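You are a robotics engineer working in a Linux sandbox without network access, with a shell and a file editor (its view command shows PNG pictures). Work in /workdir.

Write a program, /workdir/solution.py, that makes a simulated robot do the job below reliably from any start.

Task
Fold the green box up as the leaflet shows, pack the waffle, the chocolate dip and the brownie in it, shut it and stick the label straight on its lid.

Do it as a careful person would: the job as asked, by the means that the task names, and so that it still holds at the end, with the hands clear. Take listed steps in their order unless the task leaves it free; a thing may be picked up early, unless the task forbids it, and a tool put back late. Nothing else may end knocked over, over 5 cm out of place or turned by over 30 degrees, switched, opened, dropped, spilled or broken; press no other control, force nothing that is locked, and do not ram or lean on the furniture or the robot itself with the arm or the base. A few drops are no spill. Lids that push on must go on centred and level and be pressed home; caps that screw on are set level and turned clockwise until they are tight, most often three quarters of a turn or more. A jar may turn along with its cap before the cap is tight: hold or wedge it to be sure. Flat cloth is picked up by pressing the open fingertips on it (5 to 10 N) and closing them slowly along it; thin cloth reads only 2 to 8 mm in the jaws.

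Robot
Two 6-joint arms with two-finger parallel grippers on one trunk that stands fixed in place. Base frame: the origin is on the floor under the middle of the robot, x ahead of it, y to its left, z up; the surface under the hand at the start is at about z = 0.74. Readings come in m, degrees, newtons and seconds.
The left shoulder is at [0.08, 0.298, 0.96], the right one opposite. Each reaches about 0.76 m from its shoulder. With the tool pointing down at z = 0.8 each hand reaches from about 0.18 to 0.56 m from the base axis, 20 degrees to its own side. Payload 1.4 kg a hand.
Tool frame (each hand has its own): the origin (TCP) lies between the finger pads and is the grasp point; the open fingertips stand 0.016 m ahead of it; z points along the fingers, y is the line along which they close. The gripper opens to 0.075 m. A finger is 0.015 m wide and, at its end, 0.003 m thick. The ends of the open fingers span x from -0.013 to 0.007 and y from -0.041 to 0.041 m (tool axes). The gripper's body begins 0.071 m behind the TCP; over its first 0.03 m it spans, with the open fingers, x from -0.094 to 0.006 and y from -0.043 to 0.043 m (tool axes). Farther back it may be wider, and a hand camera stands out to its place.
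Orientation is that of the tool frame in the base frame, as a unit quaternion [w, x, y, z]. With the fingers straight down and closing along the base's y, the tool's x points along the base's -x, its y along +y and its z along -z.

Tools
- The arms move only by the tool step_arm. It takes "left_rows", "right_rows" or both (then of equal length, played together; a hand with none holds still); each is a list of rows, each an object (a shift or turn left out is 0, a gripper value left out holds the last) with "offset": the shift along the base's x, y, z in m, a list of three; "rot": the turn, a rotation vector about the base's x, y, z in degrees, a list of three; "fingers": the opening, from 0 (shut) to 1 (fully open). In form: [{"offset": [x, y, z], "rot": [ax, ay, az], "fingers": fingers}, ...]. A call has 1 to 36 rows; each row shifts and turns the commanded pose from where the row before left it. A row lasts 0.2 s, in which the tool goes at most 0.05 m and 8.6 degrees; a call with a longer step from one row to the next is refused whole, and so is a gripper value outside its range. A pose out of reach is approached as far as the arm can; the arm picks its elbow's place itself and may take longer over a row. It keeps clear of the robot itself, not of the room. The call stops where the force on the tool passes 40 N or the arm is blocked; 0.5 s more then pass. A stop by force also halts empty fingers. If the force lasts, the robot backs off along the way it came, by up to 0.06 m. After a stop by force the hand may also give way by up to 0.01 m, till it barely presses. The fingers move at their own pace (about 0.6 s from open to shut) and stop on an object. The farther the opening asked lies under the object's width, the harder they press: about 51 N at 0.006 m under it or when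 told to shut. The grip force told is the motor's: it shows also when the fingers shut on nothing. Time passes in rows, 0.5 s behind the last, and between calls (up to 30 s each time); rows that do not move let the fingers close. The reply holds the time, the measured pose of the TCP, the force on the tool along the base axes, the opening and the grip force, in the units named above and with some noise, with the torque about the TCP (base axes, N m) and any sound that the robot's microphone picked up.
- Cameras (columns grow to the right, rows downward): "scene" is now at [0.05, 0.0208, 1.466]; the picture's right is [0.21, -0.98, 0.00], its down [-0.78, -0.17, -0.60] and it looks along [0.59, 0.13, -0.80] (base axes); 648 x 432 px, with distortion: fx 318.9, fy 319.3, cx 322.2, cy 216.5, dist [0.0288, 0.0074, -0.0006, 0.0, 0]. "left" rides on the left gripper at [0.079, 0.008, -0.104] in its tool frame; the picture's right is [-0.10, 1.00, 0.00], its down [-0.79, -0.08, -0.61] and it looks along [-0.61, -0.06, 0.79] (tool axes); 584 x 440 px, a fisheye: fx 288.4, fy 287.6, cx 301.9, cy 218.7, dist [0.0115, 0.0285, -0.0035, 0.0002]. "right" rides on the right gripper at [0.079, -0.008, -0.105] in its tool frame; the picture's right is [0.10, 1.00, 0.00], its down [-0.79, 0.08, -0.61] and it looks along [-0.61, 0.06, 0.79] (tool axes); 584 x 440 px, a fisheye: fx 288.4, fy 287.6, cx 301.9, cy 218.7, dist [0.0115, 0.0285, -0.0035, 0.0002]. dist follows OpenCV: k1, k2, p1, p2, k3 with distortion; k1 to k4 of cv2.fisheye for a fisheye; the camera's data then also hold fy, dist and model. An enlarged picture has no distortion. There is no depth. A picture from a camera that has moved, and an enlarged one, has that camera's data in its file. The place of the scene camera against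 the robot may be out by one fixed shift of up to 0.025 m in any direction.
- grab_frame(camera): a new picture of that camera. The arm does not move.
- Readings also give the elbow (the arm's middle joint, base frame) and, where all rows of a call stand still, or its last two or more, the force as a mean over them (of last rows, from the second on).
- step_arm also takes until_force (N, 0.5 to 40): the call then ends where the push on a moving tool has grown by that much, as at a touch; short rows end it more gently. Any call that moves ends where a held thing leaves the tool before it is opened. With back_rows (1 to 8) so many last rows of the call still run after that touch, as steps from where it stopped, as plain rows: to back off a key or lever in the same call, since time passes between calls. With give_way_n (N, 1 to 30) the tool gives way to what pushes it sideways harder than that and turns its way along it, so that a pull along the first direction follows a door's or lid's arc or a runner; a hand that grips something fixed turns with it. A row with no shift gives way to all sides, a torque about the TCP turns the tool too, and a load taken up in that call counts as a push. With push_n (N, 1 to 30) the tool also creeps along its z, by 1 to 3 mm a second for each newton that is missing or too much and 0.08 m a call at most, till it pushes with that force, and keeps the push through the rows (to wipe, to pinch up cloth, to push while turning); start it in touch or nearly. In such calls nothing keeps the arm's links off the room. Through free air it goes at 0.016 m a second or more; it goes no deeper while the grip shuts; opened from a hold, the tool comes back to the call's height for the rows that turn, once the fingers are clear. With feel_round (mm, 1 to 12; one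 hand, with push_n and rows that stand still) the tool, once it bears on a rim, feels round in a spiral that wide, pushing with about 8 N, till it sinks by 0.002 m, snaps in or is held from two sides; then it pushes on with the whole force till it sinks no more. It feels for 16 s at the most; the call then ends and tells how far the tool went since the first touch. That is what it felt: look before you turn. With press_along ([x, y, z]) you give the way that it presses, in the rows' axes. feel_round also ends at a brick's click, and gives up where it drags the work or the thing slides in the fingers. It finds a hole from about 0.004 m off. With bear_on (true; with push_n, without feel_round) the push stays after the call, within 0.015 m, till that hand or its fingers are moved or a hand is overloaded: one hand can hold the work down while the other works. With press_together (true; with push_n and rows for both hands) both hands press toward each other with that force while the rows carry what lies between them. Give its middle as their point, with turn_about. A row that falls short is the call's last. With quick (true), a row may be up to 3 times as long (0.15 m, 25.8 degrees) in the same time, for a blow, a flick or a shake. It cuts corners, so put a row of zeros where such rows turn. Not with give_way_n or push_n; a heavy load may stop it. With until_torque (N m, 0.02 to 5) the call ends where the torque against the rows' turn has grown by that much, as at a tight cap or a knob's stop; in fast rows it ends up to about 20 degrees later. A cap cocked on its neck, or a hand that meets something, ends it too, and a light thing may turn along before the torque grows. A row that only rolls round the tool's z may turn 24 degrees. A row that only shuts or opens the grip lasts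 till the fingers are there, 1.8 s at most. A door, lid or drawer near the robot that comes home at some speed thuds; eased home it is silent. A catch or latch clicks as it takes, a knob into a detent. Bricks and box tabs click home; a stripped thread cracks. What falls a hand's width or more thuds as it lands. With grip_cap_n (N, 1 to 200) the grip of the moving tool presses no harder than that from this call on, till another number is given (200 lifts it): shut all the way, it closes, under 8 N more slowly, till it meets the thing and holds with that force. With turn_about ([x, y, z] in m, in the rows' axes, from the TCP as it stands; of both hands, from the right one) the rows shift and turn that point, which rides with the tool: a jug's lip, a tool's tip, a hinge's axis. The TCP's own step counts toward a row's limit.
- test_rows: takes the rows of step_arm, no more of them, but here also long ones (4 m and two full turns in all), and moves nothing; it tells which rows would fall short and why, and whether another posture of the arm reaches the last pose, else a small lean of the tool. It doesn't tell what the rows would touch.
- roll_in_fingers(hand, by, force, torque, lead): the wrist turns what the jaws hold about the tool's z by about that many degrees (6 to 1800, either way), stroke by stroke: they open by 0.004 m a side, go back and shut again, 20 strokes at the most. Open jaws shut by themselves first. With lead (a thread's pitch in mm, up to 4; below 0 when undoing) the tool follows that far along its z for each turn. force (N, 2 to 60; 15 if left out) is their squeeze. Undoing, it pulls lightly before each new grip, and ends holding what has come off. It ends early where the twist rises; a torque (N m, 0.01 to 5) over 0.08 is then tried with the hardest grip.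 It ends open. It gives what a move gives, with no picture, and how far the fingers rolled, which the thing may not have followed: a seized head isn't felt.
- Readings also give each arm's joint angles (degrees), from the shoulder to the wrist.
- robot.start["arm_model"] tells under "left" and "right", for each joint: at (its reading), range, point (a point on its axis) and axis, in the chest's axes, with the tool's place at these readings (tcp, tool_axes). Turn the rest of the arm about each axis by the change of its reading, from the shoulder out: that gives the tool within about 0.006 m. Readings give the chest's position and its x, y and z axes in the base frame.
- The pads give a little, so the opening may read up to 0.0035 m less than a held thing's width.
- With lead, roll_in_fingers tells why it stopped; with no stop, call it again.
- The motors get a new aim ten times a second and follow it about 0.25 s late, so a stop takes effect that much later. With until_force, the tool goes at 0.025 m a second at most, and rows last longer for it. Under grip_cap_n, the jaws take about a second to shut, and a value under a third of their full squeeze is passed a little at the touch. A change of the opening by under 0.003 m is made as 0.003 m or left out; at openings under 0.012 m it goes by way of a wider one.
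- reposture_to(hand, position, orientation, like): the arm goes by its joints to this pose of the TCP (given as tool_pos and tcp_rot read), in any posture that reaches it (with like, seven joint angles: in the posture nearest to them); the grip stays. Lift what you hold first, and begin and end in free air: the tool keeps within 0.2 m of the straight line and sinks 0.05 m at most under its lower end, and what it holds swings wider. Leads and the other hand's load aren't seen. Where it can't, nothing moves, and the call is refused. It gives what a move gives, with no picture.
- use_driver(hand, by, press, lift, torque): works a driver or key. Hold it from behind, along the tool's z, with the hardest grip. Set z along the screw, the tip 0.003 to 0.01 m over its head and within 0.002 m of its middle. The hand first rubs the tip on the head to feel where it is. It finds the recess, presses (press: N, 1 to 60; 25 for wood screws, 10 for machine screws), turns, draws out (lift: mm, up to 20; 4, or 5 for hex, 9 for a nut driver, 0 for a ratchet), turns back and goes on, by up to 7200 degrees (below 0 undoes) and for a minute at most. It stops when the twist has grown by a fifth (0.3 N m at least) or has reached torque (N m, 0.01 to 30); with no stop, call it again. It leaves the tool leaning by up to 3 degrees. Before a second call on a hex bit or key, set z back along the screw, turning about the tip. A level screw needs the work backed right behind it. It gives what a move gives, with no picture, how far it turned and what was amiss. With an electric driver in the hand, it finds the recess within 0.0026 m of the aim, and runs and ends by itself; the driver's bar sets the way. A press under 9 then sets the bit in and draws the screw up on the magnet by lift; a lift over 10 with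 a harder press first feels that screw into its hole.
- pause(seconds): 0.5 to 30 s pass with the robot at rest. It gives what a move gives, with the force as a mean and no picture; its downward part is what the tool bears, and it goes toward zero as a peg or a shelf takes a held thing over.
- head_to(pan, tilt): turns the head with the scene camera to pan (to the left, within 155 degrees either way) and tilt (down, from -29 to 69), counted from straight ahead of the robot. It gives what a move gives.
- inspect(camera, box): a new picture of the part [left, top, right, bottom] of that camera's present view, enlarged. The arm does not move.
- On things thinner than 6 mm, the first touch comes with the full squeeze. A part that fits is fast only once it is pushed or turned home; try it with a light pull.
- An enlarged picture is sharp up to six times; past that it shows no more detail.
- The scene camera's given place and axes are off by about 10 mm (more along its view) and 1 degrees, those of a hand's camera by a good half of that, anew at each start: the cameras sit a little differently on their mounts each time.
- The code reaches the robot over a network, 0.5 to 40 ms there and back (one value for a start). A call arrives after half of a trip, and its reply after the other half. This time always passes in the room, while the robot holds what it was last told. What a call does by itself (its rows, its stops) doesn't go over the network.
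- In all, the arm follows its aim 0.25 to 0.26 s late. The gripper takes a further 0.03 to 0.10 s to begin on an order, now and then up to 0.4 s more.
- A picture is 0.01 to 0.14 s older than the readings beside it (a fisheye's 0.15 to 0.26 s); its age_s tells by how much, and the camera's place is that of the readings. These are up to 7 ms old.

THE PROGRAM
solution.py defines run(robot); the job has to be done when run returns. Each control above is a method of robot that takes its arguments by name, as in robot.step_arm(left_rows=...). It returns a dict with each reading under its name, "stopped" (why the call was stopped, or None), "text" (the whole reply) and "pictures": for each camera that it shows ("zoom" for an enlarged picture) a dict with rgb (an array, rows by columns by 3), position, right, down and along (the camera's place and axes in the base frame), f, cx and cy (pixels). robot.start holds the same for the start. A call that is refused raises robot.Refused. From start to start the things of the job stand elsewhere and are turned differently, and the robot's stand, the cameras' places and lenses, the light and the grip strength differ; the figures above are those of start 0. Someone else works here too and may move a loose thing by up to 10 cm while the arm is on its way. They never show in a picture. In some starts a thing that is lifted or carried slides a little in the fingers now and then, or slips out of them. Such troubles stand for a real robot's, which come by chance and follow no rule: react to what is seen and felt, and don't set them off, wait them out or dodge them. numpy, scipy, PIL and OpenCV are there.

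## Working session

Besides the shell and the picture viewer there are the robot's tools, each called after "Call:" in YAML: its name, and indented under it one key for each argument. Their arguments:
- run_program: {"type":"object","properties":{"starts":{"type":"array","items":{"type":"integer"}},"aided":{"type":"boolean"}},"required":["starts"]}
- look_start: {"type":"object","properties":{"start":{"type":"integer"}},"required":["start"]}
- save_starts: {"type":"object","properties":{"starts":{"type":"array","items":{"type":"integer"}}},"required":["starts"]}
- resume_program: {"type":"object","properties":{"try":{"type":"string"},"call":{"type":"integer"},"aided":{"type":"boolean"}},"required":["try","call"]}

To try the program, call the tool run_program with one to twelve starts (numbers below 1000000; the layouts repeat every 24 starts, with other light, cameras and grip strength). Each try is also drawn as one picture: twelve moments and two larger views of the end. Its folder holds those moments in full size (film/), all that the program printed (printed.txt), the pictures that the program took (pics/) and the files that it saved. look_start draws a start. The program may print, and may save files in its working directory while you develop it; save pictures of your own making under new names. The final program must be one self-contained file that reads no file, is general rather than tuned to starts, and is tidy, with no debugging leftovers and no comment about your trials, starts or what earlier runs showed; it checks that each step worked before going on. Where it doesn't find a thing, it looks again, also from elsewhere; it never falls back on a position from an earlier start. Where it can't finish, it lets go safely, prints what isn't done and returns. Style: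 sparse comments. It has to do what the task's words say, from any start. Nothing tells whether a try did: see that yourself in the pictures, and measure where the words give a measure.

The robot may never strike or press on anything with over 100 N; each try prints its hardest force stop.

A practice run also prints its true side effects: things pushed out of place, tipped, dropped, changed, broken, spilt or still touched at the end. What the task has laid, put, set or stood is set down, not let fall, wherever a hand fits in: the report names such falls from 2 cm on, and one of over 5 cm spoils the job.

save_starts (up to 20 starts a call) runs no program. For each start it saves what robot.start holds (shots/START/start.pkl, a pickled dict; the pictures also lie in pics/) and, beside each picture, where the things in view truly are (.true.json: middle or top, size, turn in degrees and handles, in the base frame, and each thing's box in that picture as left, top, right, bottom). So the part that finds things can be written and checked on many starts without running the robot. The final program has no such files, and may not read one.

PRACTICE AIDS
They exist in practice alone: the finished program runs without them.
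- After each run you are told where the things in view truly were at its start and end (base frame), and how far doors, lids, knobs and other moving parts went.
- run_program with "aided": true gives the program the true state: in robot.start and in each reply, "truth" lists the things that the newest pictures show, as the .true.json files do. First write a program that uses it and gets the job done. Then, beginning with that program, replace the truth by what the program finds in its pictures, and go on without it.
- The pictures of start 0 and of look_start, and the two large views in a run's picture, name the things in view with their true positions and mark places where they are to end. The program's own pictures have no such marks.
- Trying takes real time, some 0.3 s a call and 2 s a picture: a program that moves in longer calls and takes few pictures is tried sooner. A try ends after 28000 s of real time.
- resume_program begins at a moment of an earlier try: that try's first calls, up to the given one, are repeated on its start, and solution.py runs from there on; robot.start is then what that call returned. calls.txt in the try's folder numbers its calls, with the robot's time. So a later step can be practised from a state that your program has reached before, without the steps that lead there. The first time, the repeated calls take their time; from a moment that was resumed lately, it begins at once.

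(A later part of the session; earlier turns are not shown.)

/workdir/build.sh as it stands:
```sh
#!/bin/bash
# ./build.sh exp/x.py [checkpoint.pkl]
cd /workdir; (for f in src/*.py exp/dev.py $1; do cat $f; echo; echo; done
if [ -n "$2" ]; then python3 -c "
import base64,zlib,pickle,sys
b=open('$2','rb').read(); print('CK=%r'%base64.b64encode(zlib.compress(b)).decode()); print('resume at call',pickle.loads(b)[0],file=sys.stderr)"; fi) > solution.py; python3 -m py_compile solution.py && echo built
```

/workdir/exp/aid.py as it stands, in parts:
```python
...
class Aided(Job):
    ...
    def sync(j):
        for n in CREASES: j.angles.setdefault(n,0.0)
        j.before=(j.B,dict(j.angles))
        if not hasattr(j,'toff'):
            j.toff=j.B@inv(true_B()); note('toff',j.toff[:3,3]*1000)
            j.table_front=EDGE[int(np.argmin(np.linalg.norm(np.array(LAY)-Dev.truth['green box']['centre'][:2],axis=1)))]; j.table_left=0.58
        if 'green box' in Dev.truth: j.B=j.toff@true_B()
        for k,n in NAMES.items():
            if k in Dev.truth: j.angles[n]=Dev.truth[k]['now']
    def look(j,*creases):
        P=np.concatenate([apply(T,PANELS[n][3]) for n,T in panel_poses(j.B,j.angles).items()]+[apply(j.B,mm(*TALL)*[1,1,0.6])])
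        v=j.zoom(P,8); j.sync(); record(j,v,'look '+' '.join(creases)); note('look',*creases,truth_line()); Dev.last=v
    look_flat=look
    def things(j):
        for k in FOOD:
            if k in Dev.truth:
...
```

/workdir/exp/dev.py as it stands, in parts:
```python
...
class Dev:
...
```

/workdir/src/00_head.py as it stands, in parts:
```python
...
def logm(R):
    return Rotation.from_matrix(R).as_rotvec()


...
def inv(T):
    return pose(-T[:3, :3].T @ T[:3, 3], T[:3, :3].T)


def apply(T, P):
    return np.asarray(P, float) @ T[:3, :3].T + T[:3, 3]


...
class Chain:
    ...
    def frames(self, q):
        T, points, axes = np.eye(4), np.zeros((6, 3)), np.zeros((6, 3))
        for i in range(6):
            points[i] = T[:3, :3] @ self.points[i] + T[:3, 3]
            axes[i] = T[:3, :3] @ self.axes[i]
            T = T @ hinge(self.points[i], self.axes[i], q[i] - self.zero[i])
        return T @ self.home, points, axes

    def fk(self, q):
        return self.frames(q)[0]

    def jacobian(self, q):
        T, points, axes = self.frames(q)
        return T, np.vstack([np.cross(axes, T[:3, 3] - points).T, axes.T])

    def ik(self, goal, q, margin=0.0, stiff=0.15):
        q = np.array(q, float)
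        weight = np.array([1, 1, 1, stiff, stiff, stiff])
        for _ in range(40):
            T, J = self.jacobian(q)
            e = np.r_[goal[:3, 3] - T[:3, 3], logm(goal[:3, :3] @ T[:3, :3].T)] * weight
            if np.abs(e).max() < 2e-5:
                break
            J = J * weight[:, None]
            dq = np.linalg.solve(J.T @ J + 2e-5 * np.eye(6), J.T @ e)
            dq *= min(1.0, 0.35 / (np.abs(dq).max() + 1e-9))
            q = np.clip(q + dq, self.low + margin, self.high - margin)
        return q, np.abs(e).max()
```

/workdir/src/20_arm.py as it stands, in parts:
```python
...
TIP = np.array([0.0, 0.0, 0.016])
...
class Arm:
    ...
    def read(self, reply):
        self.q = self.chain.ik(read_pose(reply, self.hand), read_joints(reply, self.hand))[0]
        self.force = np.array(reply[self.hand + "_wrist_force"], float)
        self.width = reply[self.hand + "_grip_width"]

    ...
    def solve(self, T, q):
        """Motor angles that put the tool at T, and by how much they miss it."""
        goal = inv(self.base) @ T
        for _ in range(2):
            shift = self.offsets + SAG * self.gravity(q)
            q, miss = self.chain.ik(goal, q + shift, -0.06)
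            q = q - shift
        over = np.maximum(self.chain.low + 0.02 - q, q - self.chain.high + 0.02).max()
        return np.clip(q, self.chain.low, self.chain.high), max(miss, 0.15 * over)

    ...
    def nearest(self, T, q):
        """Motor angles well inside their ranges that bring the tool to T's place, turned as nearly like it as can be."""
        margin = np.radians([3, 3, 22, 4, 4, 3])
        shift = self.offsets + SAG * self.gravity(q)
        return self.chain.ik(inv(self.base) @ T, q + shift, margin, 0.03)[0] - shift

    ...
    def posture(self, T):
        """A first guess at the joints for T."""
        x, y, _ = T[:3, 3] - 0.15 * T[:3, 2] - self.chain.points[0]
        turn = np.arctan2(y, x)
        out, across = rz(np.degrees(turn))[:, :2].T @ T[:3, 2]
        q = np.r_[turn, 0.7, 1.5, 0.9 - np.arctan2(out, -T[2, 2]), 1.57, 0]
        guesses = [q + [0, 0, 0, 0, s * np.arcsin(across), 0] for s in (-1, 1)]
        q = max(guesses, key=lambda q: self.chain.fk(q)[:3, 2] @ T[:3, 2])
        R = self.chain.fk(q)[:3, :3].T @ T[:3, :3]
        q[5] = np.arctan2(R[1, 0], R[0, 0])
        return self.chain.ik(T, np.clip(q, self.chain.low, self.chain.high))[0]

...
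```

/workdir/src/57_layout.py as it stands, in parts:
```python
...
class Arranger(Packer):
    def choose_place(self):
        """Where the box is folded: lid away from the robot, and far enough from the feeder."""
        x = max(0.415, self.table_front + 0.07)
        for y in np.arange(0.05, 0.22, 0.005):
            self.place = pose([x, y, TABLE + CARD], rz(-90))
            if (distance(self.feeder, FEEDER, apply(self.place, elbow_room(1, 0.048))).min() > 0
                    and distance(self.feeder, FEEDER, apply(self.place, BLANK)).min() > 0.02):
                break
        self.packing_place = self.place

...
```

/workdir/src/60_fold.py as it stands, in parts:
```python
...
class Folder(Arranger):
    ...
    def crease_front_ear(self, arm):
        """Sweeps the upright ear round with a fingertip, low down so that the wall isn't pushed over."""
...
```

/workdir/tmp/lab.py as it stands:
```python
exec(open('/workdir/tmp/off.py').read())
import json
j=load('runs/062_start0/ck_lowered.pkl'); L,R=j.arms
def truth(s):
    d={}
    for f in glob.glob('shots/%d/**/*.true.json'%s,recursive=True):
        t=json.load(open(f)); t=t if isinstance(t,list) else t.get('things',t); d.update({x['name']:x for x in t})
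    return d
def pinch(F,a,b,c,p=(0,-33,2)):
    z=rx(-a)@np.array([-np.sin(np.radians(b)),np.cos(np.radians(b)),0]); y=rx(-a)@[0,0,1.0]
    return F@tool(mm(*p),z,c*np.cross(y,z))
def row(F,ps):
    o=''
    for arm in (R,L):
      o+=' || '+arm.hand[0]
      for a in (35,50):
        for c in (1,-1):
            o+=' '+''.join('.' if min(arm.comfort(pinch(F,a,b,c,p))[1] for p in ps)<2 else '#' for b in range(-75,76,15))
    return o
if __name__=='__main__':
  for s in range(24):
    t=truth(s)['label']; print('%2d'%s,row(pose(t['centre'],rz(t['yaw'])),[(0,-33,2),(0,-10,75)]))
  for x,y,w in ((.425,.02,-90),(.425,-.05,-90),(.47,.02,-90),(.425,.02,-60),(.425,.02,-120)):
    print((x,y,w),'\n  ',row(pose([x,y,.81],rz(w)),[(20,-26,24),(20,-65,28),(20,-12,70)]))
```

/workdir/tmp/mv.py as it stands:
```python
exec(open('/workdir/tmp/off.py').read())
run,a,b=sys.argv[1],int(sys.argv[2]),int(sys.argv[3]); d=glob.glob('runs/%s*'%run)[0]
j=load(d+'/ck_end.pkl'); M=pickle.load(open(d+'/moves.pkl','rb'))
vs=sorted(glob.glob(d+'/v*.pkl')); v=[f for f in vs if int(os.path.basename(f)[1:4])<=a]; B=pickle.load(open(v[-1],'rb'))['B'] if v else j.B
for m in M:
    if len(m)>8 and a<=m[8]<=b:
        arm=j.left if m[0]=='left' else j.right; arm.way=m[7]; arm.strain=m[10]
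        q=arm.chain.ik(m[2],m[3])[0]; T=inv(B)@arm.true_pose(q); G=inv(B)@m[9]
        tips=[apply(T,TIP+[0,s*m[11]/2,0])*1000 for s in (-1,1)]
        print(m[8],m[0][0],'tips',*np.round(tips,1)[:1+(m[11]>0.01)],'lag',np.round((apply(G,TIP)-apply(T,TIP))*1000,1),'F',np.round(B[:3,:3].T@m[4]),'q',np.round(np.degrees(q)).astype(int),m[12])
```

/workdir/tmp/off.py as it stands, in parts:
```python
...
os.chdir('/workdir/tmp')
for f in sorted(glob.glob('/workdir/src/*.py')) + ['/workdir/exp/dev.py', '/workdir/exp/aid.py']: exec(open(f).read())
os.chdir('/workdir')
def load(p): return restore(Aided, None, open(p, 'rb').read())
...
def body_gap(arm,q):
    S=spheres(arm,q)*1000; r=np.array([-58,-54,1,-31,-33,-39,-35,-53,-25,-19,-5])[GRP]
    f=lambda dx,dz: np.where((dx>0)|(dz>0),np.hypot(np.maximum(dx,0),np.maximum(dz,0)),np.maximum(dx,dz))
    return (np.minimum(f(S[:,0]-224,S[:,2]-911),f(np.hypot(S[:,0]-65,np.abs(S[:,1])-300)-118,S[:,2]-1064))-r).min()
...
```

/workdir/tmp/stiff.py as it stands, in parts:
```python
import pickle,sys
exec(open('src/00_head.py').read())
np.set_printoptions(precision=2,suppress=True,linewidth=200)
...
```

```bash
cd /workdir && python3 tmp/mv.py 068 140 160; ls runs/068_start0
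```

```text
140 l tips [-37.1 -13.9  25.2] lag [-3.1  5.3 -8.8] F [  0. -10.  23.] q [ 37  33 111  23  97 -54] F=152 feL=-42 feR=-41
141 l tips [-37.2 -10.8  16.4] lag [-3.   2.2  0. ] F [ 2. -6. 25.] q [ 37  34 112  20  97 -54] F=162 feL=-78 feR=-78
142 l tips [-38.  -20.2  35.3] lag [-2.1 -0.5 -0.6] F [2. 1. 0.] q [ 38  30 113  22  98 -53] F=141 feL=-37 feR=-37
143 l tips [-38.7 -85.2 100.8] lag [-1.2 -1.9 -0.8] F [-1.  0. -2.] q [ 43  15 116  39  95 -47] F=84
145 l tips [-101.6  -58.3   57. ] lag [-12.3 -38.4 -46. ] F [-1. -1.  4.] q [ 19   2 158 -19  99  84] F=82
146 l tips [-99.2 -49.8  49.6] lag [-14.7 -46.8 -38.6] F [-2. -1. 13.] q [ 19   8 162 -34  98  86] 
147 l tips [-97.3 -49.5  48.6] lag [-16.6 -47.2 -37.6] F [-3. -2. 17.] q [ 20   9 163 -36  98  86] 
148 l tips [-98.  -51.3  47.3] lag [-15.9 -45.4 -36.3] F [-1. -1. 17.] q [ 20   9 163 -36  98  85] 
149 l tips [-98.1 -52.1  46.8] lag [-15.8 -44.5 -35.8] F [-1.  0. 16.] q [ 20   9 163 -37  98  85] 
150 l tips [-98.1 -52.1  46.8] lag [-15.8 -44.5 -35.8] F [-1.  1. 17.] q [ 20   9 163 -37  98  85] 
151 l tips [-130.7  -40.3   15.2] lag [-1.6 -6.9 -1.1] F [ 1. -2.  2.] q [  6  18 148 -16  85  66] 
152 l tips [-99.8 -20.5  19.1] lag [-4.2 -5.7 -1.8] F [-1. -3.  1.] q [  6  33 116  22  72  51] 
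153 l tips [-69.  -50.3  16.3] lag [-2.7 10.1 -2.2] F [-1. -3.  0.] q [11 48 94 53 72 58] 
154 l tips [-68.  -59.6  12. ] lag [ 3.   2.4 -1. ] F [-1.  7. -0.] q [12 45 98 49 74 61] 
155 l tips [-109.8  -30.9  101.5] lag [-0.2  3.4  0.7] F [ 1.  3. -0.] q [  5  18 115  36  74  52] 
calls.txt
ck_end.pkl
ck_wall90.pkl
film
film.png
log.txt
moves.pkl
pics
printed.txt
sheet0.jpg
solution.py
v144_001.pkl
v156_002.pkl
```

```bash
cd /workdir && cat > tmp/t1.py <<'E'
exec(open('/workdir/tmp/off.py').read())
j=load('runs/068_start0/ck_wall90.pkl'); L,R=j.arms
print(np.degrees(L.chain.low),np.degrees(L.chain.high))
class Stop(Exception): pass
def play(paths,*a,**k):
    for arm,p in paths.items():
        q=arm.aim
        for T in p:
            q,m=arm.solve(T,q); print(np.round(apply(inv(j.B)@T,TIP)*1000),np.round(np.degrees(q)),round(m*1000,1),round(body_gap(arm,q)))
    raise Stop
j.play=play
try: j.crease_front_ear(L)
except Stop: pass
E
python3 tmp/t1.py
```

```text
[-148.  -88.    2.  -88.    2. -118.] [173. 118. 175.  88. 178. 118.]
[-40. -87. 115.] [ 43.  14. 114.  43.  95. -48.] 0.0 101
[-44. -87. 116.] [ 42.  13. 115.  42.  95. -42.] 0.0 102
[-47. -87. 116.] [ 40.  12. 115.  41.  94. -37.] 0.0 102
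[-49. -88. 117.] [ 39.  11. 116.  39.  93. -32.] 0.0 102
[-52. -88. 117.] [ 38.  10. 118.  38.  92. -27.] 0.0 103
[-55. -89. 118.] [ 36.   8. 119.  37.  92. -21.] 0.0 101
[-58. -89. 118.] [ 35.   7. 120.  35.  91. -16.] 0.0 93
[-61. -90. 119.] [ 33.   6. 122.  34.  91. -11.] 0.0 87
[-64. -90. 119.] [ 32.   4. 123.  33.  91.  -5.] 0.0 82
[-67. -91. 120.] [ 31.   2. 125.  31.  90.   0.] 0.0 78
[-71. -91. 120.] [ 29.   1. 127.  30.  90.   5.] 0.0 76
[-74. -91. 121.] [ 28.  -1. 129.  28.  90.  11.] 0.0 75
[-77. -92. 121.] [ 27.  -2. 131.  27.  90.  16.] 0.0 74
[-80. -92. 122.] [ 25.  -4. 132.  26.  90.  22.] 0.0 74
[-83. -92. 122.] [ 24.  -6. 134.  25.  91.  28.] 0.0 74
[-87. -93. 123.] [ 23.  -8. 136.  23.  91.  33.] 0.0 74
[-90. -93. 124.] [ 22.  -9. 138.  22.  91.  39.] 0.0 75
[-94. -94. 124.] [ 21. -11. 140.  22.  92.  45.] 0.0 76
[-97. -94. 125.] [ 21. -13. 142.  21.  93.  51.] 0.0 78
[-100.  -94.  125.] [ 20. -15. 144.  20.  94.  57.] 0.0 76
[-104.  -95.  126.] [ 19. -16. 145.  20.  95.  64.] 0.0 74
[-107.  -95.  126.] [ 19. -18. 147.  20.  96.  70.] 0.0 72
[-111.  -96.  127.] [ 19. -20. 148.  20.  97.  77.] 0.0 70
[-114.  -97.  127.] [ 19. -21. 149.  20.  98.  83.] 0.0 69
[-110.  -81.  112.] [ 19. -16. 152.  10.  98.  83.] 0.0 55
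[-100.  -56.  106.] [ 19. -10. 152.   0.  98.  83.] 0.0 44
[-91. -33.  94.] [ 19.  -2. 152. -11.  98.  84.] 0.0 35
[-93. -37.  89.] [ 19.  -2. 153. -12.  98.  84.] 0.0 33
[-94. -40.  85.] [ 19.  -2. 153. -12.  98.  84.] 0.0 31
[-95. -44.  80.] [ 19.  -1. 154. -13.  98.  84.] 0.0 28
[-96. -47.  75.] [ 19.  -1. 155. -13.  98.  84.] 0.0 26
[-98. -51.  71.] [ 19.  -0. 155. -14.  98.  84.] 0.0 24
[-99. -54.  66.] [ 19.   0. 156. -15.  98.  84.] 0.0 22
[-100.  -58.   62.] [ 19.   1. 157. -15.  98.  84.] 0.0 20
[-101.  -61.   57.] [ 19.   2. 157. -16.  98.  84.] 0.0 18
[-103.  -65.   52.] [ 19.   2. 158. -17.  98.  84.] 0.0 17
[-104.  -69.   48.] [ 19.   3. 159. -17.  98.  84.] 0.0 17
[-105.  -72.   43.] [ 19.   4. 159. -18.  98.  84.] 0.0 16
[-106.  -76.   39.] [ 19.   5. 160. -19.  98.  84.] 0.0 16
[-108.  -79.   34.] [ 19.   5. 160. -20.  98.  84.] 0.0 16
[-109.  -83.   29.] [ 19.   6. 161. -21.  98.  84.] 0.0 15
[-110.  -86.   25.] [ 19.   7. 162. -22.  98.  84.] 0.0 15
[-111.  -90.   20.] [ 19.   8. 162. -23.  98.  84.] 0.0 15
[-113.  -93.   16.] [ 19.   9. 163. -24.  98.  84.] 0.0 15
[-114.  -97.   11.] [ 19.  11. 163. -25.  98.  84.] 0.0 15
```

```bash
cd /workdir && python3 - <<'E'
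import re
p='src/00_head.py'; s=open(p).read()
old=s[s.index("    def ik(self"):]
new='''    def ik(self, goal, q, margin=(0.0, 0.0), stiff=0.15):
        low, high = self.low + margin[0], self.high - margin[1]
        q = np.array(q, float)
        weight = np.array([1, 1, 1, stiff, stiff, stiff])
        for _ in range(40):
            T, J = self.jacobian(q)
            e = np.r_[goal[:3, 3] - T[:3, 3], logm(goal[:3, :3] @ T[:3, :3].T)] * weight
            J = J * weight[:, None]
            for _ in range(3):
                dq = np.linalg.solve(J.T @ J + 2e-5 * np.eye(6), J.T @ e)
                stuck = ((q <= low) & (dq < 0)) | ((q >= high) & (dq > 0))
                if not stuck.any():
                    break
                J[:, stuck] = 0
            before, q = q, np.clip(q + dq * min(1.0, 0.35 / (np.abs(dq).max() + 1e-9)), low, high)
            if np.abs(q - before).max() < 5e-5:
                break
        return q, np.abs(e).max()
'''
s=s.replace(old,new); open(p,'w').write(s)
p='src/20_arm.py'; s=open(p).read()
s=s.replace("self.chain.ik(goal, q + shift, -0.06)","self.chain.ik(goal, q + shift, (-0.06, -0.06))")
s=s.replace("margin = np.radians([3, 3, 22, 4, 4, 3])","margin = np.radians([[3, 3, 22, 4, 4, 3], [3, 3, 4, 4, 4, 3]])")
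open(p,'w').write(s)
p='exp/aid.py'; s=open(p).read()
s=s.replace("""            if k in Dev.truth: j.angles[n]=Dev.truth[k]['now']
""","""            if k in Dev.truth: j.angles[n]=Dev.truth[k]['now']
        for s_,side,c in ((-1,'left','L'),(1,'right','R')):
            if side+' outer wall' not in Dev.truth:
                for k,r in ((' wall top',0.068),(' inner wall',0.0748)):
                    if side+k in Dev.truth:
                        x,y,z=apply(inv(j.B)@j.toff,Dev.truth[side+k]['pivot']); j.angles['outer'+c]=np.degrees(np.arctan2(z+0.0008,s_*x-0.1033)); break
""")
open(p,'w').write(s)
E
python3 tmp/t1.py | tail -22; cut -c1-230 runs/067_start15/log.txt | tail -28
```

```text
[ -40. -101.   97.] [  7.   8. 163. -31.  51.  92.] 0.0 14
[ -44. -101.  103.] [  5.   8. 164. -33.  49.  98.] 0.0 8
[ -47. -101.  110.] [  4.   8. 166. -36.  47. 103.] 0.0 2
[ -52. -102.  116.] [  2.   8. 168. -39.  45. 109.] 0.0 -5
[ -56. -103.  123.] [  1.   7. 170. -42.  43. 114.] 0.0 -11
[ -63. -102.  122.] [  1.  -1. 167. -27.  48. 107.] 0.0 -2
[ -69. -101.  122.] [  2.  -8. 165. -15.  53. 102.] 0.0 11
[ -75. -101.  122.] [  3. -12. 162.  -6.  59.  97.] 0.0 23
[ -82. -100.  123.] [  5. -16. 160.   1.  65.  94.] 0.0 33
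[ -88. -100.  123.] [  7. -18. 157.   6.  71.  91.] 0.0 43
[-95. -99. 124.] [ 10. -20. 155.  11.  78.  88.] 0.0 51
[-101.  -98.  125.] [ 13. -21. 153.  15.  84.  86.] 0.0 58
[-108.  -97.  126.] [ 16. -21. 151.  18.  91.  85.] 0.0 64
[-114.  -97.  127.] [ 19. -21. 149.  20.  98.  83.] 0.0 69
[-115.  -96.   97.] [ 19. -16. 154.  10.  98.  83.] 0.0 47
[-115.  -96.   66.] [ 19.  -9. 159.  -1.  98.  83.] 0.0 26
[-114.  -96.   36.] [ 19.   1. 162. -14.  98.  84.] 0.0 5
[-114.  -97.   31.] [ 19.   3. 162. -16.  98.  84.] 0.0 7
[-114.  -97.   26.] [ 19.   5. 162. -18.  98.  84.] 0.0 9
[-114.  -97.   21.] [ 19.   7. 163. -21.  98.  84.] 0.0 11
[-114.  -97.   16.] [ 19.   9. 163. -23.  98.  84.] 0.0 13
[-114.  -97.   11.] [ 19.  11. 163. -25.  98.  84.] 0.0 15
[144] CKPT wall20 call 144
[154] flat box [0.416, 0.046, 0.741] -93 tilt 0 | F=152 feL=-43 beL=94 tL=1 feR=-43 beR=1 l tip [-36.6  -8.7  25.3] err [ 3.4 -0.7  9. ] F [-1. -8. 22.] w0
[155] flat box [0.416, 0.046, 0.741] -93 tilt 0 | F=162 feL=-78 beL=94 tL=1 feR=-78 beR=1 l tip [-37.   -5.   16.6] err [3.  3.  0.2] F [ 3. -6. 23.] w0
[158] look front box [0.416, 0.046, 0.741] -93 tilt 0 | F=84 feL=-37 beL=94 feR=-37 beR=1
[165] flat box [0.415, 0.046, 0.741] -93 tilt 0 | F=81 feL=172 beL=94 tL=1 feR=-36 beR=1 l tip [-69.8 -54.5  10.9] err [-4.8  3.1 -0.1] F [-1.  6.  0.] w0
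[167] look fearL box [0.415, 0.046, 0.741] -93 tilt 0 | F=81 feL=91 beL=94 tL=1 feR=-36 beR=1
[173] up box [0.415, 0.046, 0.741] -93 tilt 0 | F=81 feL=91 beL=94 oL=1 feR=-36 beR=1 l tip [-50.7   2.8 127.8] err [-1.6  2.8  2.4] F [-2. -5. -1.] w75
[175] look outerL box [0.415, 0.046, 0.741] -93 tilt 0 | F=81 feL=91 beL=94 tL=-1 iL=-1 feR=-36 beR=1
[182] up box [0.415, 0.046, 0.741] -93 tilt 0 | F=81 feL=91 oL=72 tL=36 iL=10 feR=-36 beR=1 l tip [-56.4   2.5 128.4] err [-7.3  2.5  3. ] F [-3. -4.  1.] w75
[184] look outerL box [0.415, 0.046, 0.741] -93 tilt 0 | F=81 feL=91 beL=94 tL=17 iL=1 feR=-36 beR=1
[191] up box [0.415, 0.046, 0.741] -93 tilt 0 | F=81 feL=91 oL=81 tL=25 iL=4 feR=-36 beR=1 l tip [-55.9   2.6 126.3] err [-6.8  2.6  0.9] F [-1. -5. -0.] w75
[193] look outerL box [0.415, 0.046, 0.741] -93 tilt 0 | F=81 feL=91 oL=37 tL=17 iL=1 feR=-36 beR=1
[196] CKPT fold_left call 196
[196] == fold_right
[204] look box [0.415, 0.046, 0.741] -93 tilt 0 | F=81 feL=91 beL=94 oL=37 tL=17 iL=1 feR=-36 beR=1
[215] flat box [0.415, 0.046, 0.741] -93 tilt 0 | F=81 feL=91 beL=94 oL=37 tL=17 beR=172 wR=1 r tip [21.3 83.2  6.4] err [ 0.4 -0.8 -1.8] F [ 1. -0.  6.] w75
[217] look bearR box [0.415, 0.046, 0.741] -93 tilt 0 | F=81 feL=91 beL=94 oL=37 tL=17 iL=1 beR=92 wR=1
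[224] flat box [0.415, 0.046, 0.741] -93 tilt 0 | F=58 feL=91 beL=94 oL=37 tL=17 feR=172 beR=92 r tip [ 65.7 -63.6  11.8] err [ 0.7 -6.   0.8] F [-0.  6.  1.] w0
[226] look fearR box [0.415, 0.046, 0.741] -93 tilt 0 | F=65 feL=91 beL=94 oL=37 tL=17 feR=90 beR=92
[234] up box [0.415, 0.046, 0.741] -93 tilt 0 | F=65 feL=91 beL=94 oL=37 tL=17 iL=1 feR=90 beR=92 oR=1 r tip [ 46.1  -0.2 128.1] err [-3.  -0.2  2.7] F [ 4. -5. -1.] w75
[236] look outerR box [0.415, 0.046, 0.741] -93 tilt 0 | F=65 feL=91 beL=94 oL=37 tL=17 feR=90 beR=92 oR=1
[246] up box [0.415, 0.046, 0.741] -93 tilt 0 | F=65 feL=91 beL=94 oL=37 tL=17 feR=90 oR=78 tR=28 iR=9 r tip [ 49.9   2.9 130.2] err [0.8 2.9 4.8] F [ 5. -4.  0.] w75
[248] look outerR box [0.415, 0.046, 0.741] -93 tilt 0 | F=65 feL=91 beL=94 oL=37 tL=17 feR=90 beR=92 tR=14 iR=1
[258] up box [0.415, 0.046, 0.741] -93 tilt 0 | F=65 feL=91 beL=94 oL=37 tL=17 feR=90 oR=83 tR=22 iR=5 r tip [ 51.6   2.9 128.5] err [2.5 2.9 3.1] F [ 5. -3. -2.] w75
[260] look outerR box [0.415, 0.046, 0.741] -93 tilt 0 | F=65 feL=91 beL=94 oL=37 tL=17 feR=90 beR=92 tR=14 iR=1
[260] TROUBLE the box's outerR panel stays at 1 degrees ['                     ~~~~~~~~~~~~~~~^^', '    self.until(self.lift_side, R, "outerR", 25)', '  File "solution.py", line 1510, in until']
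[261] end box [0.415, 0.046, 0.741] -93 tilt 0 | F=65 feL=91 beL=94 oL=37 tL=17 feR=90 beR=92 tR=14 iR=1 
[261] CKPT end call 261
```

```bash
cd /workdir && python3 tmp/t1.py | head -24; cat tmp/plan.py; cat tmp/lay2.py | head -40
```

```text
[-148.  -88.    2.  -88.    2. -118.] [173. 118. 175.  88. 178. 118.]
[-42. -90.  92.] [ 42.  15. 118.  37.  94. -42.] 0.0 89
[-43. -92.  85.] [ 40.  15. 119.  34.  92. -36.] 0.0 86
[-44. -95.  78.] [ 39.  15. 121.  31.  90. -31.] 0.0 83
[-44. -98.  72.] [ 37.  14. 123.  28.  88. -25.] 0.0 81
[ -44. -100.   66.] [ 36.  14. 125.  25.  86. -20.] 0.0 71
[ -43. -102.   61.] [ 34.  14. 127.  23.  85. -14.] 0.0 62
[ -41. -104.   57.] [ 33.  13. 129.  20.  83.  -8.] 0.0 53
[ -40. -106.   53.] [ 32.  13. 131.  17.  81.  -3.] 0.0 45
[ -38. -107.   51.] [ 30.  13. 133.  14.  79.   3.] 0.0 38
[ -37. -108.   49.] [ 29.  13. 134.  11.  77.   8.] 0.0 32
[ -35. -109.   48.] [ 27.  12. 136.   9.  76.  14.] 0.0 28
[ -33. -109.   47.] [ 26.  12. 138.   6.  74.  20.] 0.0 24
[ -31. -109.   48.] [ 24.  12. 140.   3.  72.  25.] 0.0 22
[ -30. -109.   49.] [ 23.  11. 142.   0.  70.  31.] 0.0 20
[ -29. -109.   50.] [ 21.  11. 144.  -3.  68.  36.] 0.0 19
[ -28. -108.   53.] [ 20.  11. 146.  -5.  67.  42.] 0.0 20
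[ -27. -107.   56.] [ 18.  11. 148.  -8.  65.  47.] 0.0 21
[ -27. -106.   60.] [ 17.  10. 149. -11.  63.  53.] 0.0 27
[ -28. -105.   64.] [ 15.  10. 151. -14.  61.  59.] 0.0 35
[ -29. -104.   68.] [ 14.  10. 153. -17.  59.  64.] 0.0 42
[ -30. -103.   74.] [ 12.   9. 155. -19.  58.  70.] 0.0 38
[ -32. -102.   79.] [ 11.   9. 157. -22.  56.  75.] 0.0 32
[ -34. -102.   85.] [ 10.   9. 159. -25.  54.  81.] 0.0 26
exec(open('/workdir/tmp/lab.py').read().split("if __name__")[0])
EDGE=[.22,.21,.29,.2,.29,.29,.2,.29,.27,.3,.21,.27,.32,.36,.25,.26,.25,.28,.27,.3,.27,.37,.26,.29]
for s in (map(int,sys.argv[1:]) if sys.argv[1:] else range(24)):
    t=truth(s); P=lambda k,z=TABLE: pose([*t[k]['centre'][:2],z],rz(t[k]['yaw']))
    j.B=P('green box',TABLE+CARD); j.food={k:P(k) for k in FOOD if k in t}; j.feeder=P('label')@pose(mm(0,38,0)); j.table_front=EDGE[s]; j.table_left=0.58
    t0=time.time(); j.choose_place(); route=j.slide_route(); taken=np.r_[j.needed(route),apply(j.B,BLANK)]
    o='%d place %.3f %.3f n%d feeder %.0f far %.3f left %.2f |'%(s,*j.place[:2,3],len(route),1000*distance(j.feeder,FEEDER,np.concatenate([apply(T,BLANK) for T in route])).min(),taken[:,0].max(),taken[:,1].max())
    for name in sorted(j.food,key=lambda n:-j.food[n][1,3]):
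        F=j.food[name]; b=distance(F,FOOD[name],taken).min()<0.005; ok=j.packing(name,F) is not None
        o+=' %s%s%s'%(name[0],'B' if b else '','' if ok else 'X')
        if b or not ok:
            gs=list(islice(j.grasps(name),6)); found=None
            for N in j.free_places(name,taken) if gs else ():
                if any(j.can_take(name,N,G) for G in gs) and j.packing(name,N): found=N; break
            o+='[nograsp]' if not gs else '[noplace]' if found is None else '>%.2f,%.2f'%tuple(found[:2,3])
            if found is not None: j.food[name]=found
    print(o,'%.0fs'%(time.time()-t0))
exec(open('/workdir/tmp/off.py').read())
ims=[]
for s in range(24):
    st=pickle.load(open('shots/%d/start.pkl'%s,'rb')); v=View(st['pictures']['scene'])
    xs,ys=np.arange(1.05,0.05,-0.005),np.arange(0.85,-0.75,-0.005)
    g=np.stack([*np.meshgrid(xs,ys,indexing='ij'),np.full((len(xs),len(ys)),TABLE)],-1); p=v.project(g).astype(np.float32)
    im=cv2.remap(v.rgb[:,:,::-1],p[...,0],p[...,1],cv2.INTER_LINEAR); im=(255*(im/255.)**0.8).astype(np.uint8)
    for x in (0.2,0.3,0.4,0.8): r=int((1.05-x)/0.005); im[r,::6]=(0,0,255)
    for y in (0.6,0.3,0,-0.3): c=int((0.85-y)/0.005); im[::6,c]=(0,0,255)
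    cv2.putText(im,str(s),(3,15),0,0.6,(0,255,255),2); ims.append(im)
cv2.imwrite('tmp/lay.jpg',np.vstack([np.hstack(ims[i:i+5]+[ims[0]*0]*(5-len(ims[i:i+5]))) for i in range(0,24,5)]))
```

```bash
cd /workdir && cat > tmp/t2.py <<'E'
exec(open('/workdir/tmp/off.py').read())
np.set_printoptions(precision=3)
j=load('runs/068_start0/ck_wall90.pkl'); L,R=j.arms
for a in (L,R):
    T,P,A=a.chain.frames(np.radians([0,0,90,0,90,0])); print(P,A,T,sep='\n')
rng=np.random.default_rng(0)
for a in (L,R):
  bad=0
  for k in range(200):
    q=np.radians(rng.uniform([-50,-20,50,-30,50,-100],[50,70,160,80,130,100])); T=a.chain.fk(q); p=a.posture(T)
    if np.abs(p-q).max()>0.02: bad+=1; bad<4 and print(np.degrees(q).round(),np.degrees(p).round())
  print(bad)
E
python3 tmp/t2.py
```

```text
[[0.06  0.3   0.919]
 [0.08  0.3   0.96 ]
 [0.08  0.3   1.224]
 [0.325 0.3   1.284]
 [0.399 0.3   1.323]
 [0.434 0.3   1.284]]
[[ 0.  0. -1.]
 [ 0.  1.  0.]
 [ 0.  1.  0.]
 [ 0.  1. -0.]
 [ 0. -0.  1.]
 [-1.  0. -0.]]
[[-0.     0.     1.     0.565]
 [-0.     1.    -0.     0.3  ]
 [-1.    -0.    -0.     1.24 ]
 [ 0.     0.     0.     1.   ]]
[[ 0.06  -0.3    0.919]
 [ 0.08  -0.3    0.96 ]
 [ 0.08  -0.3    1.224]
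 [ 0.325 -0.3    1.284]
 [ 0.399 -0.3    1.323]
 [ 0.434 -0.3    1.284]]
[[ 0.  0.  1.]
 [ 0.  1.  0.]
 [ 0.  1. -0.]
 [ 0.  1. -0.]
 [ 0.  0. -1.]
 [ 1. -0.  0.]]
[[ 0.     0.     1.     0.565]
 [ 0.     1.    -0.    -0.3  ]
 [-1.     0.     0.     1.24 ]
 [ 0.     0.     0.     1.   ]]
[ 14.   4.  55. -28. 115.  83.] [ -55.   28.    6.  -79.    2. -118.]
[ 11.  46. 110.  73. 115. -99.] [-60. -41. 175.  20.  89. 118.]
[-30.  65.  90. -18. 100.  85.] [  -4.   99.   47.   88.  178. -118.]
37
0
```

```bash
cd /workdir && python3 - <<'E'
p='src/20_arm.py'; s=open(p).read()
old=s[s.index("        q = np.r_[turn, 0.7"):s.index("        return self.chain.ik(T, np.clip(q")]
new='''        q = np.r_[self.side * turn, 0.7, 1.5, 0.9 - np.arctan2(out, -T[2, 2]), np.arccos(self.side * across), 0]
        R = self.chain.fk(q)[:3, :3].T @ T[:3, :3]
        q[5] = self.side * np.arctan2(R[1, 0], R[0, 0])
'''
s=s.replace(old,new); open(p,'w').write(s)
E
cat >> tmp/t2.py <<'E'
for a in (L,R):
    q=np.radians([20,40,90,30,120,40]); T=a.chain.fk(q); ik=a.chain.ik; a.chain.ik=lambda T,q:(q,0); print(np.degrees(a.posture(T)))
E
python3 tmp/t2.py | tail -6; python3 tmp/t1.py | awk 'NR%4==0'; python3 tmp/plan.py
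```

```text
 [-1.     0.     0.     1.24 ]
 [ 0.     0.     0.     1.   ]]
0
0
[ 22.239  40.107  85.944  32.802 120.742  41.247]
[ 22.221  40.107  85.944  32.795 120.74   41.229]
[-47. -87. 116.] [ 40.  12. 115.  41.  94. -37.] 0.0 102
[-58. -89. 118.] [ 35.   7. 120.  35.  91. -16.] 0.0 93
[-71. -91. 120.] [ 29.   1. 127.  30.  90.   5.] 0.0 76
[-83. -92. 122.] [ 24.  -6. 134.  25.  91.  28.] 0.0 74
[-97. -94. 125.] [ 21. -13. 142.  21.  93.  51.] 0.0 78
[-111.  -96.  127.] [ 19. -20. 148.  20.  97.  77.] 0.0 70
[-114.  -96.   36.] [ 19.   1. 162. -14.  98.  84.] 0.0 5
[-114.  -97.   16.] [ 19.   9. 163. -23.  98.  84.] 0.0 13
0 place 0.415 0.085 n3 feeder 58 far 0.750 left 0.35 | c wB>0.46,0.41 b 0s
1 place 0.415 0.050 n9 feeder 42 far 0.729 left 0.32 | bX>0.29,0.51 w cB>0.33,0.33 0s
2 place 0.415 0.050 n6 feeder 79 far 0.726 left 0.32 | b cB>0.41,0.37 wX[nograsp] 3s
3 place 0.415 0.050 n6 feeder 77 far 0.726 left 0.32 | cB>0.36,0.35 b wBX[nograsp] 2s
4 place 0.415 0.050 n8 feeder 122 far 0.754 left 0.32 | cB>0.41,0.37 w bB>0.51,0.37 1s
5 place 0.415 0.050 n1 feeder 54 far 0.734 left 0.32 | b c wB>0.51,0.37 0s
6 place 0.415 0.150 n17 feeder 38 far 0.733 left 0.42 | b wB>0.52,0.49 c 0s
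7 place 0.415 0.050 n4 feeder 44 far 0.740 left 0.36 | c b wX[nograsp] 3s
8 place 0.415 0.050 n5 feeder 99 far 0.726 left 0.32 | c bB>0.43,0.37 wB>0.59,0.31 1s
9 place 0.415 0.050 n4 feeder 152 far 0.726 left 0.32 | c bB>0.40,0.37 wBX>0.58,0.31 1s
10 place 0.415 0.050 n12 feeder 89 far 0.734 left 0.32 | w b cX>0.27,0.27 0s
11 place 0.415 0.050 n5 feeder 72 far 0.757 left 0.32 | w cB>0.41,0.37 b 0s
12 place 0.415 0.050 n9 feeder 35 far 0.733 left 0.32 | wB>0.42,0.39 bB>0.54,0.27 cB>0.44,0.47 1s
13 place 0.430 0.060 n24 feeder 34 far 0.749 left 0.33 | w cB>0.42,0.39 0s
14 place 0.415 0.050 n19 feeder 87 far 0.740 left 0.32 | b c wB>0.59,0.33 1s
15 place 0.415 0.050 n8 feeder 68 far 0.768 left 0.32 | b cB>0.42,0.37 wX[nograsp] 3s
16 place 0.415 0.075 n13 feeder 32 far 0.734 left 0.34 | c w b 0s
17 place 0.415 0.050 n9 feeder 97 far 0.760 left 0.32 | c wB>0.58,0.33 bB>0.40,0.37 0s
18 place 0.415 0.050 n5 feeder 93 far 0.728 left 0.32 | c bB>0.39,0.37 wX>0.59,0.31 2s
19 place 0.415 0.050 n9 feeder 97 far 0.760 left 0.32 | b cB>0.48,0.37 w 1s
20 place 0.415 0.050 n1 feeder 103 far 0.728 left 0.32 | c bB>0.39,0.37 w 0s
21 place 0.440 0.050 n5 feeder 118 far 0.752 left 0.32 | b cX>0.59,0.41 wB>0.45,0.43 3s
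22 place 0.415 0.050 n11 feeder 41 far 0.739 left 0.32 | c bB>0.32,0.33 wB>0.58,0.29 1s
23 place 0.415 0.070 n27 feeder 0 far 0.734 left 0.34 | c bB>0.43,0.39 wX[nograsp] 3s
```

```bash
cd /workdir && ls runs/067_start0/pics | wc -l; ls -la --time-style=full-iso runs/067_start0/*.pkl runs/067_start15/ck*.pkl runs/067_start0/solution.py| awk '{print $7,$9}'; tail -5 runs/067_start0/calls.txt | cut -c1-200; sed -i 's/x = max(0.415, self.table_front + 0.07)/x = max(0.422, self.table_front + 0.07)/' src/57_layout.py; ./build.sh exp/aid.py
```

```text
74
17:52:26.647200646 runs/067_start0/ck_arrange.pkl
17:51:13.998165334 runs/067_start0/ck_calibrate.pkl
17:51:15.340024644 runs/067_start0/ck_choose_place.pkl
17:57:10.899982050 runs/067_start0/ck_end.pkl
17:51:15.338914773 runs/067_start0/ck_survey.pkl
17:54:37.060472805 runs/067_start0/ck_wall20.pkl
17:57:10.911602868 runs/067_start0/moves.pkl
17:50:22.067275480 runs/067_start0/solution.py
17:51:15.338399203 runs/067_start0/v042_001.pkl
17:51:19.473400790 runs/067_start0/v044_002.pkl
17:51:49.097211399 runs/067_start0/v065_003.pkl
17:52:11.604214367 runs/067_start0/v076_004.pkl
17:52:26.623165509 runs/067_start0/v085_005.pkl
17:52:36.759644396 runs/067_start0/v092_006.pkl
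17:53:13.205577168 runs/067_start0/v105_007.pkl
17:53:46.521089317 runs/067_start0/v117_008.pkl
17:54:24.005005497 runs/067_start0/v128_009.pkl
17:54:37.059829475 runs/067_start0/v131_010.pkl
17:55:17.260342058 runs/067_start0/v146_011.pkl
17:55:58.249323096 runs/067_start0/v158_012.pkl
17:56:34.975654444 runs/067_start0/v169_013.pkl
17:57:10.207776035 runs/067_start0/v180_014.pkl
17:52:50.283644966 runs/067_start15/ck_arrange.pkl
17:51:12.783640854 runs/067_start15/ck_calibrate.pkl
17:51:13.971778485 runs/067_start15/ck_choose_place.pkl
18:00:58.879665575 runs/067_start15/ck_end.pkl
17:58:01.568153370 runs/067_start15/ck_fold_left.pkl
17:51:13.971324495 runs/067_start15/ck_survey.pkl
17:54:55.404227486 runs/067_start15/ck_wall20.pkl
177 273.3 s step_arm
178 274.9 s step_arm
179 277.4 s step_arm
180 277.5 s inspect
181 277.5 s inspect
built
```

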